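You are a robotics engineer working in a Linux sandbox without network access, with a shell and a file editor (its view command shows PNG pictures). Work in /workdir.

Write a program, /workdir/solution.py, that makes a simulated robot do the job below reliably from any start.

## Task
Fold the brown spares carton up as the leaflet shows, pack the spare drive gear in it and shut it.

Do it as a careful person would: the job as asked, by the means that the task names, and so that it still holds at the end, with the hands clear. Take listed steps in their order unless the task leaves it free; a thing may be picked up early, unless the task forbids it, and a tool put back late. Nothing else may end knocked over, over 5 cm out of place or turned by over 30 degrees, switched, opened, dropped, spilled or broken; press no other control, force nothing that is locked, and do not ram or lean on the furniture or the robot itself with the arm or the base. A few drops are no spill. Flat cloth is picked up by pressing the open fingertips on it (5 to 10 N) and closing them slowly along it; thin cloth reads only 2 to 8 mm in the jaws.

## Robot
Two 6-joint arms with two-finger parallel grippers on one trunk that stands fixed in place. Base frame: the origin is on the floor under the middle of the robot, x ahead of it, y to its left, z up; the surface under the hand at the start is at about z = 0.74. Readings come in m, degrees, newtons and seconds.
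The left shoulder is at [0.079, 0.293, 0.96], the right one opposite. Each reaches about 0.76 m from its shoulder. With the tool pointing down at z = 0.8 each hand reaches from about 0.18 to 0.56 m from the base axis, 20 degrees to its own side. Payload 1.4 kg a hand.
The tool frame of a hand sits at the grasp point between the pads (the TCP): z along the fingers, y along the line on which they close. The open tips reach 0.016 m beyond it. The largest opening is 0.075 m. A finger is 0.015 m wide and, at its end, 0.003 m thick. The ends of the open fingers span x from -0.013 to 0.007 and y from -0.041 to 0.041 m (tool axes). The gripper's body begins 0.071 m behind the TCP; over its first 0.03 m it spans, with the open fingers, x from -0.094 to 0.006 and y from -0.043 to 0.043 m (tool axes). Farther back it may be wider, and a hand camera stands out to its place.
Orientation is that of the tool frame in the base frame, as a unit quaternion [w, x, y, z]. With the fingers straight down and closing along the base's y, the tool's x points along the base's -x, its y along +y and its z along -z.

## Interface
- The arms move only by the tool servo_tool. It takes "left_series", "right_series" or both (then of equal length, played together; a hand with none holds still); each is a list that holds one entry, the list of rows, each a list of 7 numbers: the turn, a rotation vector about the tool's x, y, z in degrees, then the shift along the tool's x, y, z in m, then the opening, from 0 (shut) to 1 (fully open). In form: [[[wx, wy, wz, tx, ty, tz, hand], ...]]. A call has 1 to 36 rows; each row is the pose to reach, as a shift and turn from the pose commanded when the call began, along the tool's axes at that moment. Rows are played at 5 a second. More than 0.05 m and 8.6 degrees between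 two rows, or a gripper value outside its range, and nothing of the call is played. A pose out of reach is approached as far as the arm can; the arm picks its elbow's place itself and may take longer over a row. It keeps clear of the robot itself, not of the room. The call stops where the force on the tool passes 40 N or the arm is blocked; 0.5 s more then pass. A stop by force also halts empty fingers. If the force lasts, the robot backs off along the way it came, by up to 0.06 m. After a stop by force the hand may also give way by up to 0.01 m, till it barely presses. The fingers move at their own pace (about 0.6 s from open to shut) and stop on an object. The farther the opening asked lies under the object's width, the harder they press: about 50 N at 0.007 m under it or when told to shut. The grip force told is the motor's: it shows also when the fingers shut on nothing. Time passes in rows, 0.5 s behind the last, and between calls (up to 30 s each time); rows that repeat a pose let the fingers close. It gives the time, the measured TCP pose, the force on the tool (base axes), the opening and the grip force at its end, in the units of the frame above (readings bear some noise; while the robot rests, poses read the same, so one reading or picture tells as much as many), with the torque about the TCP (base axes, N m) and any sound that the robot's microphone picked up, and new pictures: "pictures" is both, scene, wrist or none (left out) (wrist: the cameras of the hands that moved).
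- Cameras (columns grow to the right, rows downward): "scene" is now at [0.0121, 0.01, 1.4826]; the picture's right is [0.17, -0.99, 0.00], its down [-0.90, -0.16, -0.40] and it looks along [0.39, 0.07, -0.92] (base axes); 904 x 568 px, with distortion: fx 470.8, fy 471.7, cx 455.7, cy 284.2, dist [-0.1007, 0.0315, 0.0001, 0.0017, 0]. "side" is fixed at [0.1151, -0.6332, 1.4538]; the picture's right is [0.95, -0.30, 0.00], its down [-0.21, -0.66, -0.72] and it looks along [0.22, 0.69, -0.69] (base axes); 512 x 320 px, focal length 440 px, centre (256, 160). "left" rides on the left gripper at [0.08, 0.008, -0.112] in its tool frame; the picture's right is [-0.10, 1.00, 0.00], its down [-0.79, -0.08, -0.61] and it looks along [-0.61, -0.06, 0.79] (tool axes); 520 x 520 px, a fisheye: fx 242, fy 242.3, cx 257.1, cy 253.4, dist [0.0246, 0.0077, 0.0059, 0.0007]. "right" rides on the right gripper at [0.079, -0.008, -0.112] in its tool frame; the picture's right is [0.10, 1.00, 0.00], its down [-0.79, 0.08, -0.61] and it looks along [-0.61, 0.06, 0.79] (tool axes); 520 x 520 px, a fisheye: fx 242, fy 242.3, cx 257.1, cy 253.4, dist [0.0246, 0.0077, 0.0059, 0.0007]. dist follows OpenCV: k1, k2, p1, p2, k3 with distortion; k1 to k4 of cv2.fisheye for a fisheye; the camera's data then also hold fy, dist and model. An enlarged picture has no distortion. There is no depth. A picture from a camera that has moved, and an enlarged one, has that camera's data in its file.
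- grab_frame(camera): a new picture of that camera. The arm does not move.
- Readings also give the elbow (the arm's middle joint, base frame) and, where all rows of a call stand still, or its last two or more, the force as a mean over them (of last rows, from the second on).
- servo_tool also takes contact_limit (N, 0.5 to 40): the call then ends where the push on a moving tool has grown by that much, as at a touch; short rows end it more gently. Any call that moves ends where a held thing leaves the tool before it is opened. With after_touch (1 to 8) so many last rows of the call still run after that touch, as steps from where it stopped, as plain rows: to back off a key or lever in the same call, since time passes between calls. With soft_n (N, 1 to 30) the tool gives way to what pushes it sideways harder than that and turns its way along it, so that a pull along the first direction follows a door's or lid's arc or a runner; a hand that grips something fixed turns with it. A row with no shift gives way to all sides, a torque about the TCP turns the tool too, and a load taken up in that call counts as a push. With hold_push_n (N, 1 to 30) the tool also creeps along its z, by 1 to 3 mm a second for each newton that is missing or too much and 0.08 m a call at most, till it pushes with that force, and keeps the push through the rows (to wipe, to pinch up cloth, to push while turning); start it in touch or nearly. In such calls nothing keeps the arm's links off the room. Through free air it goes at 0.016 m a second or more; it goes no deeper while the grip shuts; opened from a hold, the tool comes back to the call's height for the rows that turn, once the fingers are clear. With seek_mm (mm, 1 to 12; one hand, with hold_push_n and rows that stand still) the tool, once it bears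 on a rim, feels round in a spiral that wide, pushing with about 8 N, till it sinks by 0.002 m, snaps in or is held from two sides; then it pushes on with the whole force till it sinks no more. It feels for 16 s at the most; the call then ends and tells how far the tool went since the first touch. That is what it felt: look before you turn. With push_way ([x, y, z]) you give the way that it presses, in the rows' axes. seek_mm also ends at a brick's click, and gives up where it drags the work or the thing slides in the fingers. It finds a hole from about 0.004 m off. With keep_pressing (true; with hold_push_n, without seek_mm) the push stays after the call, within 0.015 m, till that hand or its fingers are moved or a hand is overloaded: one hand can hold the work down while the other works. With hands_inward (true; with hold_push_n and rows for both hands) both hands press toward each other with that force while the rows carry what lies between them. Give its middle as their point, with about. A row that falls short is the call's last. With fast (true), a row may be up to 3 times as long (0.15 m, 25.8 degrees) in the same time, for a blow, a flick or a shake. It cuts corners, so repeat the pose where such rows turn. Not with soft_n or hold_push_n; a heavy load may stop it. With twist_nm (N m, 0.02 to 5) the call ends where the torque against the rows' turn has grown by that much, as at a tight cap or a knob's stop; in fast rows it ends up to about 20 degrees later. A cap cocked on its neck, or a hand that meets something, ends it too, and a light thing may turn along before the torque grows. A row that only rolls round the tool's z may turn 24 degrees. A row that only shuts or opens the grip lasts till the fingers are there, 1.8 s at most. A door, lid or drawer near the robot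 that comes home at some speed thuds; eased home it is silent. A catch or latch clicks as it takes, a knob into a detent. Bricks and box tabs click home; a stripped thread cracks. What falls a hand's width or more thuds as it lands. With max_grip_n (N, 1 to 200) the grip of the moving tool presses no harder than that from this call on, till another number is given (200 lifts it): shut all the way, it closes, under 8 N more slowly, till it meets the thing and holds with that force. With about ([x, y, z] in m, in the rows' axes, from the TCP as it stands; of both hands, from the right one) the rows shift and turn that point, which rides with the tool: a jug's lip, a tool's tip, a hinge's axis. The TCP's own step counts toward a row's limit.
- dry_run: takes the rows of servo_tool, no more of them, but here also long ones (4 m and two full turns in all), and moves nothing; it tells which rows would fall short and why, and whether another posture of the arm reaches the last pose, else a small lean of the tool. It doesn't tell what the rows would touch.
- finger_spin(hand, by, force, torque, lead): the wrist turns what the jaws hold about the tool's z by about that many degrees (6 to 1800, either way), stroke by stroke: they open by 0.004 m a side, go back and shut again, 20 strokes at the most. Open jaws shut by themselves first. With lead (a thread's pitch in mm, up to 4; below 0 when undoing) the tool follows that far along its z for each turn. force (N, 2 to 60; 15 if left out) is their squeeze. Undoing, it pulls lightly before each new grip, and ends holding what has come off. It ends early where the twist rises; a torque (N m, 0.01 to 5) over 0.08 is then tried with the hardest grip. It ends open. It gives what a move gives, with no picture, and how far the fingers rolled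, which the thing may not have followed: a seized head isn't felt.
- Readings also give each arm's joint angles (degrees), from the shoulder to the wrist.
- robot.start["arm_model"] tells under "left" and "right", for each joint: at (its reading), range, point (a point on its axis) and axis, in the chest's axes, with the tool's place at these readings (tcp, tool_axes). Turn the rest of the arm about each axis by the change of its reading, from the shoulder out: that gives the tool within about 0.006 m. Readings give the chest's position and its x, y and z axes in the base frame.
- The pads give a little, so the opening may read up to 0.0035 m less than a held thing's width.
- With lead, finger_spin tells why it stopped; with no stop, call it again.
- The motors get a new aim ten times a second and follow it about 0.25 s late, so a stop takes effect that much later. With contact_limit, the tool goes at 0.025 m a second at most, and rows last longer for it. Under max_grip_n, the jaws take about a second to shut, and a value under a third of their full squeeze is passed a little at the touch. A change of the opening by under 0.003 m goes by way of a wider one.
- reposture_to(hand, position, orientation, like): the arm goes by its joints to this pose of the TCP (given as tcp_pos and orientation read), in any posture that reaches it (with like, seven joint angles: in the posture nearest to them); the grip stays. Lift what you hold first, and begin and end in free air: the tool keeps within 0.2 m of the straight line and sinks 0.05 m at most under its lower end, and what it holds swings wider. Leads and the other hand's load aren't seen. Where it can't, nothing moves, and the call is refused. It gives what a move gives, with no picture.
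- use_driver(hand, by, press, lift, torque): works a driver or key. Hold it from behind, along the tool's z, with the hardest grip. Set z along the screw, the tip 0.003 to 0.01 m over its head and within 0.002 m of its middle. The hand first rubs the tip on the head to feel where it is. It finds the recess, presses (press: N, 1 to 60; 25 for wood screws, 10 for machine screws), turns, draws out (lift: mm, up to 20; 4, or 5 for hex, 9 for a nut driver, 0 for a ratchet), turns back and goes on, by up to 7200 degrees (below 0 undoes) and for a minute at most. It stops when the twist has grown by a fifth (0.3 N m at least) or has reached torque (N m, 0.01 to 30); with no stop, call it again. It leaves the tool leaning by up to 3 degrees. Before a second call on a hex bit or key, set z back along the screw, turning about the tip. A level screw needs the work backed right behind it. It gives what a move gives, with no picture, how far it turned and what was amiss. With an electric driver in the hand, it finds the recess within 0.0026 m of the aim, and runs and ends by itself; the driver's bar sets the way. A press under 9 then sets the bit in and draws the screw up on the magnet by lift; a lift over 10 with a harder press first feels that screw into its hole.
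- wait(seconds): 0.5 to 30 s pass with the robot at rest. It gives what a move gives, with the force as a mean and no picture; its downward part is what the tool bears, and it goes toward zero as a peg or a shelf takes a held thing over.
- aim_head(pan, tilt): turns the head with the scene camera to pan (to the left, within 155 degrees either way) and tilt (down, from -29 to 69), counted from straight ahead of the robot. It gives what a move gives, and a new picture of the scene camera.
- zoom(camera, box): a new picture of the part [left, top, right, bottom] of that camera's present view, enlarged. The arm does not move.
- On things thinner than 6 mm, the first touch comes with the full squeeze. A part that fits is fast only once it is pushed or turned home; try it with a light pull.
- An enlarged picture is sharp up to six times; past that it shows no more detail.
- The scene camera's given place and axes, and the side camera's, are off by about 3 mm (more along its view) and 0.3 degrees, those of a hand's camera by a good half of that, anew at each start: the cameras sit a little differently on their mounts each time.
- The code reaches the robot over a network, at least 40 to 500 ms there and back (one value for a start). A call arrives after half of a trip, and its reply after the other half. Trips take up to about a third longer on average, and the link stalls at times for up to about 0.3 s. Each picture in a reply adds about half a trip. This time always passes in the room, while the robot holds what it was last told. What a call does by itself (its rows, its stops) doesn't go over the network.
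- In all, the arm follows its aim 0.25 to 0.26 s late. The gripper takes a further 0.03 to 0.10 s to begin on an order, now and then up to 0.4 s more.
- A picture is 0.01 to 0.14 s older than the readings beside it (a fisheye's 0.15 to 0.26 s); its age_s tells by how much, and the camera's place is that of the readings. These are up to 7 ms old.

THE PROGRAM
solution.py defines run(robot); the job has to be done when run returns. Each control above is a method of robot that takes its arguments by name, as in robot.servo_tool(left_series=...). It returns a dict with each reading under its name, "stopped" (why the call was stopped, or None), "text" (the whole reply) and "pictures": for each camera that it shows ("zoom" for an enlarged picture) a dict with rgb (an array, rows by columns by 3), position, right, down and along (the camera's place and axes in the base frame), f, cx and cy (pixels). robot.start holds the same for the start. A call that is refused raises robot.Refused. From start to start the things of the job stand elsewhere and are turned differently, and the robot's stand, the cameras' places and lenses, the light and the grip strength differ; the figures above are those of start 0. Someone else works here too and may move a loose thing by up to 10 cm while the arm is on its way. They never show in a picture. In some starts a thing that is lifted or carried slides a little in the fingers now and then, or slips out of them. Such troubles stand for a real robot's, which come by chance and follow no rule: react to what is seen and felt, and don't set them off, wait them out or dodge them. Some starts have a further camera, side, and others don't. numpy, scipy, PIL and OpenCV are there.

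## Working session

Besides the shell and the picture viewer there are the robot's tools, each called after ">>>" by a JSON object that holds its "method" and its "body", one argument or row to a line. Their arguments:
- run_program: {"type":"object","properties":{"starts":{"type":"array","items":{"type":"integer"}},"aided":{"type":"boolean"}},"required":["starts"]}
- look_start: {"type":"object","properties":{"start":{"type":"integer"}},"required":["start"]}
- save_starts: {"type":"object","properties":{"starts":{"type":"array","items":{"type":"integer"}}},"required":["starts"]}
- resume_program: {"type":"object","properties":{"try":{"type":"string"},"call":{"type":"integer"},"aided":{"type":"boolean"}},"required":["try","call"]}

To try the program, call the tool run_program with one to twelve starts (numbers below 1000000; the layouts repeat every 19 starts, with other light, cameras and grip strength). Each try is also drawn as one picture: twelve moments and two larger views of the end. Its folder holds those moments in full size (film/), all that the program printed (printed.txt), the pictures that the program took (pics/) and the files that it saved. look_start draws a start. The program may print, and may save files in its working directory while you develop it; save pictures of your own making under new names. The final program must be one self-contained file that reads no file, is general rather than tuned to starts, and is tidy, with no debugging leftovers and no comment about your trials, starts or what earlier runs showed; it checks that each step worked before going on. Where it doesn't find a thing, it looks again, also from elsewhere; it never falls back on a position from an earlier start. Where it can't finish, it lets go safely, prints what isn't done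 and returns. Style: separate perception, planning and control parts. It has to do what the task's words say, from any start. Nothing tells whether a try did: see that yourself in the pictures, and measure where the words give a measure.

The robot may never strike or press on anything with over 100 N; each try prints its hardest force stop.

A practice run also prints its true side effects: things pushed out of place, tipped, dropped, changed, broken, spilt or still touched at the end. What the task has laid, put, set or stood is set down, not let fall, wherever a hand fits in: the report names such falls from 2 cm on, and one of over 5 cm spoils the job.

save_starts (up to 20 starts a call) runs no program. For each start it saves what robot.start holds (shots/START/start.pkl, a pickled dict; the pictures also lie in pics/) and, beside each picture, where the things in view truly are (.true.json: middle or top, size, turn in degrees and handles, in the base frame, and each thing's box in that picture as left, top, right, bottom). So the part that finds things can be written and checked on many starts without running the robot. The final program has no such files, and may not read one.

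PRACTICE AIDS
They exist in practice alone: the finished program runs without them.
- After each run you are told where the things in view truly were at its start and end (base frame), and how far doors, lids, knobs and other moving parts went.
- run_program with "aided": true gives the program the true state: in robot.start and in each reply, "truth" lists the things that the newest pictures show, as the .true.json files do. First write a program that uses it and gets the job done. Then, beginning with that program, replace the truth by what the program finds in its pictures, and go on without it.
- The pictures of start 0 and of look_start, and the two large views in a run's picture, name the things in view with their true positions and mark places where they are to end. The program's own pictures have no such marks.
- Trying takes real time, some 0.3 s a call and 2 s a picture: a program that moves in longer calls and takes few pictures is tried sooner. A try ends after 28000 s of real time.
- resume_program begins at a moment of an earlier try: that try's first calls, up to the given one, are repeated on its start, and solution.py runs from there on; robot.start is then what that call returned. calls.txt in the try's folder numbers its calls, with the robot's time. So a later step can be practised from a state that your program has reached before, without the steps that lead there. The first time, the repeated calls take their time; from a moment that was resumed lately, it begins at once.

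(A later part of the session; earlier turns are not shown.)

```bash
cd /workdir; ls; ls dev runs; cat dev/lib0.py
```

```text
dev
geo.py
mont.py
ov.py
pics
prof.py
runs
shots
solution.py
start0
top.py
dev:
an1.py
chk.py
e1.py
e2.py
e3.py
e4.py
e5.py
e6.py
e7.py
e8.py
e9.py
lib0.py

runs:
002_start3
003_start9
004_start9
005_start13
006_start13
007_start13
008_start13
009_start13
010_start13
011_start13
012_start13
013_start13
014_start13
015_start13
016_start13
016_start17
016_start8
import numpy as np, pickle
from scipy.spatial.transform import Rotation as Rot, Slerp
np.set_printoptions(precision=4,suppress=True,linewidth=200)
def rot(axis,deg):
    a=np.array(axis,float); return Rot.from_rotvec(a/np.linalg.norm(a)*np.radians(deg)).as_matrix()
def qmat(q): return Rot.from_quat([q[1],q[2],q[3],q[0]]).as_matrix()
DOWN=np.diag([-1.,1,-1])
X,Y,Z=np.eye(3)
class Bot:
    def __init__(s,robot,cmd=None):
        s.r=robot; s.last=robot.start; s.log=[]
        s.cmd=cmd or {h:[np.array(s.last[h+'_tcp_pos']),qmat(s.last[h+'_orientation']),s.last[h+'_width']/.075] for h in('left','right')}
    def pos(s,h): return np.array(s.last[h+'_tcp_pos'])
    def ori(s,h): return qmat(s.last[h+'_orientation'])
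    def dense(s,h,way,step,turn):
        p,R,g=s.cmd[h]; out=[]
        for p1,R1,g1 in way:
            p1=p if p1 is None else np.array(p1,float); R1=R if R1 is None else R1; g1=g if g1 is None else g1
            v=Rot.from_matrix(R.T@R1).as_rotvec()
            n=max(1,int(np.ceil(np.linalg.norm(p1-p)/step-1e-6)),int(np.ceil(np.degrees(np.linalg.norm(v))/turn-1e-6)))
            out+=[(p+(p1-p)*i/n,R@Rot.from_rotvec(v*i/n).as_matrix(),g1) for i in range(1,n+1)]
            p,R,g=p1,R1,g1
        return out
    def go(s,step=.03,turn=8,hold=0,**kw):
        ways={h:s.dense(h,kw.pop(h),step,turn) for h in('left','right') if h in kw}
        for h,w in ways.items():
            K=Kin(s.r.start,h); q=s.q(h)
            for p,R,g in w:
                q=K.ik(p,R,q); assert K.margin(q)>0,('limit',h,q,p)
        n=max(map(len,ways.values()))+hold
        for w in ways.values(): w+=[w[-1]]*(n-len(w))
        i=0
        while i<n:
            args={}; 
            for h,w in ways.items():
                p0,R0,_=s.cmd[h]; rows=[]
                for p,R,g in w[i:i+36]:
                    v=np.degrees(Rot.from_matrix(R0.T@R).as_rotvec())
                    if np.linalg.norm(v)>150: break
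                    rows.append([*map(float,v),*map(float,R0.T@(p-p0)),float(np.clip(g,0,1))])
                args[h+'_series']=rows
            m=min(map(len,args.values()))
            r=s.r.servo_tool(**{k:[v[:m]] for k,v in args.items()},**kw); s.last=r; i+=m
            for h,w in ways.items(): s.cmd[h]=list(w[i-1])
            s.log.append(({h:list(s.cmd[h]) for h in s.cmd},{k:v for k,v in r.items() if k not in('pictures','text')}))
            extra=[l for l in r['text'].split('\n') if not l.startswith(('stops so','left_','right_','clock','chest','head pan')) and 'joints allow' not in l and l.strip()]
            if extra: print('NOTE',[e[:110] for e in extra])
            if r['stopped'] or 'short' in r['text']:

                for h in ways: s.cmd[h][:2]=s.pos(h),s.ori(h)
                break
        return r
    def show(s,tag,*hs):
        for h in hs or('left','right'):
            e=np.degrees(Rot.from_matrix(s.ori(h)@s.cmd[h][1].T).as_rotvec())
            print(tag,h,'pos',s.pos(h),'off',np.round((s.pos(h)-s.cmd[h][0])*1000,1),np.round(e,1),'F',s.last[h+'_force'],'w',s.last[h+'_width'])
    def zoom_at(s,p,size,cam='scene'):
        c=s.cam[cam]; d=np.array(p)-c['position']; z=d@c['along']; x,y=d@c['right']/z,d@c['down']/z
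        k=c.get('dist',[0,0]); r2=x*x+y*y; f=1+k[0]*r2+k[1]*r2*r2
        u,v=c['f']*x*f+c['cx'],c['f']*y*f+c['cy']; w=size/z*c['f']/2; H,W=c['rgb'].shape[:2]; hh=w*H/W
        u=np.clip(u,w,W-w); v=np.clip(v,hh,H-hh)
        return s.r.zoom(camera=cam,box=[int(u-w),int(v-hh),int(u+w),int(v+hh)])
SHORT={'left front ear':'LFE','right front ear':'RFE','left back ear':'LBE','right back ear':'RBE','left side':'LS','right side':'RS','front wall':'FW','wall top':'WT','inner wall':'IW','back wall':'BW','lid':'LID','lid flap':'FL','left lid wing':'LW','right lid wing':'RW'}
def truth(r):
    T={t['name']:t for t in r.get('truth',[])}; c=T.get('brown spares carton')
    s=f"{c['centre']} {c['yaw']} t{c['tilt']}" if c else '?'
    return s+' '+' '.join(f"{v}={T['brown spares carton '+k]['now']:.0f}" for k,v in SHORT.items() if 'brown spares carton '+k in T and abs(T['brown spares carton '+k]['now'])>.5)
class Frame:
    def __init__(s,r):
        c=[t for t in r['truth'] if t['name']=='brown spares carton'][0]
        s.R=rot(Z,c['yaw']); s.o=np.array([*c['centre'][:2],.74])
    def p(s,x,y,z): return s.o+s.R@np.array([x,y,z])/1000
    def inv(s,p): return np.round(s.R.T@(p-s.o)*1000,1)
def rv(a,t):
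    K=np.array([[0,-a[2],a[1]],[a[2],0,-a[0]],[-a[1],a[0],0]]); return np.eye(3)+np.sin(t)*K+(1-np.cos(t))*K@K
class Kin:
    def __init__(s,start,h):
        m=start['arm_model'][h]; k=[0,1,3,4,5,6]; s.k=k; o=np.array(start['chest position']); A=np.array(start['chest axes']).T
        s.at=np.array(m['at'])[k]; s.lim=np.array(m['range'])[k]; s.pt=np.array(m['point'])[k]@A.T+o
        s.ax=np.array(m['axis'])[k]@A.T; s.ax/=np.linalg.norm(s.ax,axis=1)[:,None]
        s.p0=A@m['tcp']+o; s.R0=Rot.from_matrix(A@np.array(m['tool_axes']).T).as_matrix()
    def chain(s,q):
        R=np.eye(3); t=np.zeros(3); P=[]; A=[]
        for a,p,d in zip(s.ax,s.pt,np.radians(q-s.at)):
            P.append(R@p+t); A.append(R@a); Q=rv(a,d); t=t+R@(p-Q@p); R=R@Q
        return R@s.p0+t,R@s.R0,np.array(P),np.array(A)
    def fk(s,q): return s.chain(q)[:2]
    def ik(s,p,R,q=None):
        q=(s.at if q is None else q).copy()
        for i in range(60):
            p1,R1,P,A=s.chain(q); e=np.r_[p-p1,.2*Rot.from_matrix(R@R1.T).as_rotvec()]
            if np.linalg.norm(e)<2e-5: break
            J=np.vstack([np.cross(A,p1-P).T,.2*A.T]); d=np.degrees(J.T@np.linalg.solve(J@J.T+1e-5*np.eye(6),e))
            q=q+d*min(1,20/np.abs(d).max())
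        else: return None
        q[5]=(q[5]+180)%360-180
        return q
    def margin(s,q): return -99 if q is None else float(np.minimum(q-s.lim[:,0],s.lim[:,1]-q).min())
def _q(s,h): return np.array(s.last[h+'_joint angles'])[[0,1,3,4,5,6]]
def _swing(s,h,p,R,g=None,**kw):
    K=Kin(s.r.start,h); q0=K.ik(*s.cmd[h][:2],s.q(h)); q1=K.ik(np.array(p),R,q0)
    if K.margin(q1)<1: q1=K.ik(np.array(p),R)
    assert K.margin(q1)>1,(h,q1)
    n=int(np.abs(q1-q0).max()/5)+1
    return s.go(**{h:[(*K.fk(q0+(q1-q0)*i/n),g) for i in range(1,n+1)]},step=.045,turn=8.4,**kw)
Bot.q=_q; Bot.swing=_swing
FLIP=np.diag([1.,-1,-1])
def _dq(s,h):
    K=Kin(s.r.start,h); q=K.ik(s.pos(h),s.ori(h),s.q(h)); qc=K.ik(*s.cmd[h][:2],q); p,R,P,A=K.chain(q)
    tau=np.cross(A,p-P)@np.array(s.last[h+'_force'])+A@np.array(s.last[h+'_ft_torque'])
    return f'dq {np.round(q-qc,1)} tau {np.round(tau,2)}'
Bot.dq=_dq
def _touch(s,h,force=3.,step=.002,most=30,log=False):
    f0=None
    for i in range(most):
        s.go(**{h:[(s.cmd[h][0]-Z*step,None,None)]}); f=s.last[h+'_force'][2]
        if log: print('  t',round(s.cmd[h][0][2]*1000,1),round(s.pos(h)[2]*1000,1),s.last[h+'_force'])
        off=s.pos(h)[2]-s.cmd[h][0][2]
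        if i>0 and f>force:
            if f0: return True
            f0=True
        else: f0=None
    return False
Bot.touch=_touch
def angles(r): return ' '.join(truth(r).split()[5:])
def att(cam,lx=0,ly=0):
    up=np.array([np.tan(np.radians(lx)),np.tan(np.radians(ly)),1]); up/=np.linalg.norm(up); a=np.cross(Z,up); n=np.linalg.norm(a)
    return (rv(a/n,np.arcsin(n)) if n>1e-9 else np.eye(3))@rot(Z,cam)@FLIP
def cs(a): return np.cos(np.radians(a)),np.sin(np.radians(a))
def wp(C,xyz,A,w,f,tx=0.):
    "pose with the tip of finger f (+1/-1/0) at xyz (carton mm), opening w mm"
    R=C.R@A; return (C.p(*xyz)-R@np.array([tx,f*w/2,16])/1000,R,w/75)
def tipat(b,C,h,f,tx=0.): return C.inv(b.pos(h)+b.ori(h)@np.array([tx,f*b.last[h+'_width']*500,16])/1000)
```

```bash
cd /workdir; cat dev/e9.py; cat mont.py; cat top.py; ls runs/016_start13 runs/016_start13/pics | head -60; cat shots/0/pics/*scene*.true.json | head -80
```

```text
def run(robot):
    b=Bot(robot); rng=np.random.default_rng(1); K={h:Kin(robot.start,h) for h in('left','right')}; data=[]
    def pick(h):
        s=1 if h=='left' else -1
        while 1:
            p=np.array([rng.uniform(.26,.36),rng.uniform(.08,.16) if s>0 else rng.uniform(-.26,-.16),rng.uniform(.83,.87)])
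            R=att(180-s*rng.uniform(-60,130),rng.uniform(-25,20),s*rng.uniform(0,35)); q=K[h].ik(p,R)
            if K[h].margin(q)>8: return q
    def move(qs,pic=True):
        q0={h:K[h].ik(*b.cmd[h][:2],b.q(h)) for h in K}; n=int(max(np.abs(qs[h]-q0[h]).max() for h in K)/6.5)+1
        r=b.go(**{h:[(*K[h].fk(q0[h]+(qs[h]-q0[h])*i/n),.6) for i in range(1,n+1)] for h in K},step=.048,turn=8.5,hold=1 if pic else 0,**({'pictures':'wrist'} if pic else {}))
        if pic: data.append({k:v for k,v in r.items() if k!='text'})
    for i in range(12):
        qs={h:pick(h) for h in K}; move(qs)
        if i in(2,6):
            for s in(1,-1): move({h:qs[h]+s*4 for h in K},False); move(qs)
    pickle.dump((robot.start,data),open('data.pkl','wb'))
import sys,cv2,glob,numpy as np
# mont.py run pattern cols width [from to step]
run=sorted(glob.glob(f'/workdir/runs/{sys.argv[1]}*'))[0]; fs=sorted(glob.glob(f'{run}/pics/*{sys.argv[2]}*.png')) if sys.argv[2]!='film' else sorted(glob.glob(run+'/film/*.png'))
cols,W=int(sys.argv[3]),int(sys.argv[4])
if len(sys.argv)>5:
    a=sys.argv[5]
    fs=[fs[int(i)] for i in a.split(',')] if ',' in a else eval(f'fs[{a}]')
ims=[]
for f in fs:
    im=cv2.imread(f); im=cv2.resize(im,(W,int(W*im.shape[0]/im.shape[1])),interpolation=cv2.INTER_AREA); im=np.clip(255*(im/255.)**.8,0,255).astype('uint8')
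    cv2.putText(im,f.split('/')[-1][:-4],(4,16),0,.5,(0,0,255),1); ims.append(im)
H=max(i.shape[0] for i in ims); ims=[np.pad(i,((0,H-i.shape[0]),(0,0),(0,0))) for i in ims]
while len(ims)%cols: ims.append(ims[0]*0)
cv2.imwrite('/workdir/pics/m.png',np.vstack([np.hstack(ims[i:i+cols]) for i in range(0,len(ims),cols)]))
import pickle, json, numpy as np, cv2
def proj(c,P):
    d=P-c['position']; z=d@c['along']; x,y=d@c['right']/z,d@c['down']/z
    k=c['dist']; r2=x*x+y*y; f=1+k[0]*r2+k[1]*r2*r2
    return c['f']*(x*f+2*k[2]*x*y+k[3]*(r2+2*x*x))+c['cx'],c['fy']*(y*f+k[2]*(r2+2*y*y)+2*k[3]*x*y)+c['cy']
ims=[];S=330
for s in range(19):
    c=pickle.load(open(f'shots/{s}/start.pkl','rb'))['pictures']['scene']
    Y,X=np.meshgrid(np.arange(.55,-.65,-1/S),np.arange(.8,.05,-1/S))
    u,v=proj(c,np.stack([X,Y,0*X+.74],-1))
    o=cv2.remap(c['rgb'][:,:,::-1],u.astype('f'),v.astype('f'),cv2.INTER_LINEAR)
    px=lambda x,y:(int((.55-y)*S),int((.8-x)*S))
    cv2.rectangle(o,px(.31+.131,.178),px(.31-.131,-.275),(0,0,255),1); cv2.line(o,px(.5,.55),px(.5,-.65),(0,255,255),1)
    cv2.putText(o,str(s),(5,25),0,.9,(0,0,255),2); ims.append(o)
ims.append(ims[0]*0)
cv2.imwrite('pics/ov.png',np.vstack([np.hstack(ims[i*4:i*4+4]) for i in range(5)]))
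runs/016_start13:
calls.txt
data.pkl
film
film.png
pics
printed.txt
solution.py

runs/016_start13/pics:
000_left.json
000_left.png
000_right.json
000_right.png
000_scene.json
000_scene.png
000_side.json
000_side.png
001_left.json
001_left.png
001_right.json
001_right.png
002_left.json
002_left.png
002_right.json
002_right.png
004_left.json
004_left.png
004_right.json
004_right.png
007_left.json
007_left.png
007_right.json
007_right.png
009_left.json
009_left.png
009_right.json
009_right.png
010_left.json
010_left.png
010_right.json
010_right.png
012_left.json
012_left.png
012_right.json
012_right.png
014_left.json
014_left.png
014_right.json
014_right.png
015_left.json
015_left.png
015_right.json
015_right.png
018_left.json
018_left.png
018_right.json
018_right.png
020_left.json
020_left.png
{"time_s": 0.0, "things": [{"name": "brown spares carton", "centre": [0.26, -0.002, 0.741], "size": [0.153, 0.123, 0.003], "yaw": -152.0, "tilt": 0, "foot_top_z": [0.74, 0.743], "box": [440, 278, 542, 374]}, {"name": "spare drive gear", "centre": [0.468, 0.241, 0.759], "size": [0.059, 0.059, 0.038], "yaw": 99.0, "tilt": 0, "foot_top_z": [0.74, 0.778], "box": [359, 185, 391, 217]}, {"name": "brown spares carton inside", "top": [0.261, -0.004, 0.743], "size": [0.126, 0.086], "yaw": -152.0}, {"name": "brown spares carton left front ear", "centre": [0.31, 0.124, 0.741], "handles": [[0.29, 0.139, 0.741]], "moves": "turns", "axis": [0.88, 0.47, 0.0], "pivot": [0.325, 0.099, 0.741], "now": -0.0, "shut_open": [90.0, 0.0], "box": [401, 272, 441, 308]}, {"name": "brown spares carton back wall", "centre": [0.302, -0.081, 0.741], "moves": "turns", "axis": [-0.88, -0.47, 0.0], "pivot": [0.289, -0.057, 0.741], "now": -0.0, "shut_open": [90.0, 0.0], "box": [508, 270, 574, 360]}, {"name": "brown spares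 carton left side", "centre": [0.352, 0.047, 0.741], "moves": "turns", "axis": [0.47, -0.88, 0.0], "pivot": [0.328, 0.034, 0.741], "now": -0.0, "shut_open": [90.0, 0.0], "box": [431, 251, 506, 298]}, {"name": "brown spares carton right back ear", "centre": [0.21, -0.129, 0.741], "handles": [[0.224, -0.147, 0.741]], "moves": "turns", "axis": [-0.88, -0.47, 0.0], "pivot": [0.195, -0.103, 0.741], "now": 0.0, "shut_open": [90.0, 0.0], "box": [540, 351, 585, 386]}, {"name": "brown spares carton right side", "centre": [0.168, -0.052, 0.741], "moves": "turns", "axis": [-0.47, 0.88, 0.0], "pivot": [0.193, -0.038, 0.741], "now": -0.0, "shut_open": [90.0, 0.0], "box": [505, 361, 547, 381]}, {"name": "brown spares carton lid", "centre": [0.342, -0.155, 0.741], "moves": "turns", "axis": [-0.88, -0.47, 0.0], "pivot": [0.315, -0.105, 0.741], "now": -0.0, "shut_open": [90.0, 0.0], "box": [539, 252, 633, 348]}, {"name": "brown spares carton wall top", "centre": [0.203, 0.104, 0.741], "moves": "turns", "axis": [0.88, 0.47, 0.0], "pivot": [0.205, 0.1, 0.741], "now": -0.0, "shut_open": [90.0, 0.0], "box": [405, 311, 425, 360]}, {"name": "brown spares carton inner wall", "centre": [0.189, 0.13, 0.741], "handles": [[0.18, 0.147, 0.741]], "moves": "turns", "axis": [0.88, 0.47, 0.0], "pivot": [0.202, 0.106, 0.741], "now": -0.0, "shut_open": [90.0, 0.0], "box": [375, 312, 419, 359]}, {"name": "brown spares carton front wall", "centre": [0.218, 0.076, 0.741], "moves": "turns", "axis": [0.88, 0.47, 0.0], "pivot": [0.231, 0.052, 0.741], "now": -0.0, "shut_open": [90.0, 0.0], "box": [408, 299, 463, 367]}, {"name": "brown spares carton right lid wing", "centre": [0.263, -0.201, 0.741], "handles": [[0.252, -0.222, 0.741]], "moves": "turns", "axis": [-0.47, 0.88, 0.0], "pivot": [0.279, -0.189, 0.741],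 "now": 0.0, "shut_open": [90.0, 0.0], "box": [575, 327, 633, 363]}, {"name": "brown spares carton left back ear", "centre": [0.393, -0.03, 0.741], "handles": [[0.394, -0.055, 0.741]], "moves": "turns", "axis": [-0.88, -0.47, 0.0], "pivot": [0.38, -0.004, 0.741], "now": 0.0, "shut_open": [90.0, 0.0], "box": [496, 246, 534, 277]}, {"name": "brown spares carton left lid wing", "centre": [0.425, -0.114, 0.741], "handles": [[0.448, -0.117, 0.741]], "moves": "turns", "axis": [0.47, -0.88, 0.0], "pivot": [0.406, -0.121, 0.741], "now": 0.0, "shut_open": [90.0, 0.0], "box": [541, 238, 593, 270]}, {"name": "brown spares carton right front ear", "centre": [0.127, 0.026, 0.741], "handles": [[0.12, 0.048, 0.741]], "moves": "turns", "axis": [0.88, 0.47, 0.0], "pivot": [0.14, -0.001, 0.741], "now": -0.0, "shut_open": [90.0, 0.0]}]}
```

View /workdir/start0/pics/000_scene.png

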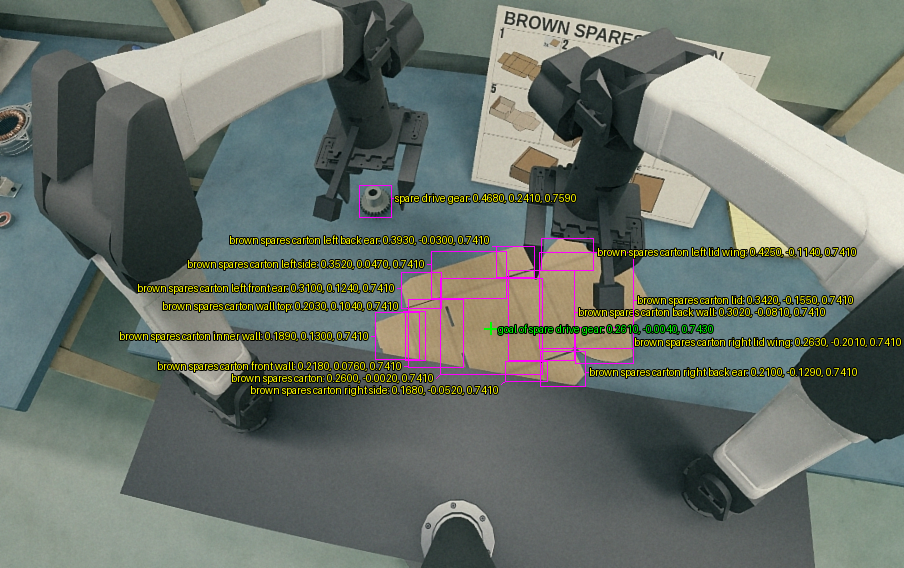

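```bash
cd /workdir; python mont.py 016_start13 left 4 450 0:12; ls pics; ls runs/002_start3/pics runs/003_start9/pics
```

```text
g.png
leaf.png
m.png
ov.png
rect.png
runs/002_start3/pics:
000_left.json
000_left.png
000_right.json
000_right.png
000_scene.json
000_scene.png
000_side.json
000_side.png
001_zoom.json
001_zoom.png
002_zoom.json
002_zoom.png
003_zoom.json
003_zoom.png
004_zoom.json
004_zoom.png
005_zoom.json
005_zoom.png
006_zoom.json
006_zoom.png
007_zoom.json
007_zoom.png

runs/003_start9/pics:
000_left.json
000_left.png
000_right.json
000_right.png
000_scene.json
000_scene.png
000_side.json
000_side.png
001_right.json
001_right.png
001_scene.json
001_scene.png
004_zoom.json
004_zoom.png
005_right.json
005_right.png
008_zoom.json
008_zoom.png
009_right.json
009_right.png
012_zoom.json
012_zoom.png
013_right.json
013_right.png
015_zoom.json
015_zoom.png
016_right.json
016_right.png
020_zoom.json
020_zoom.png
021_right.json
021_right.png
```

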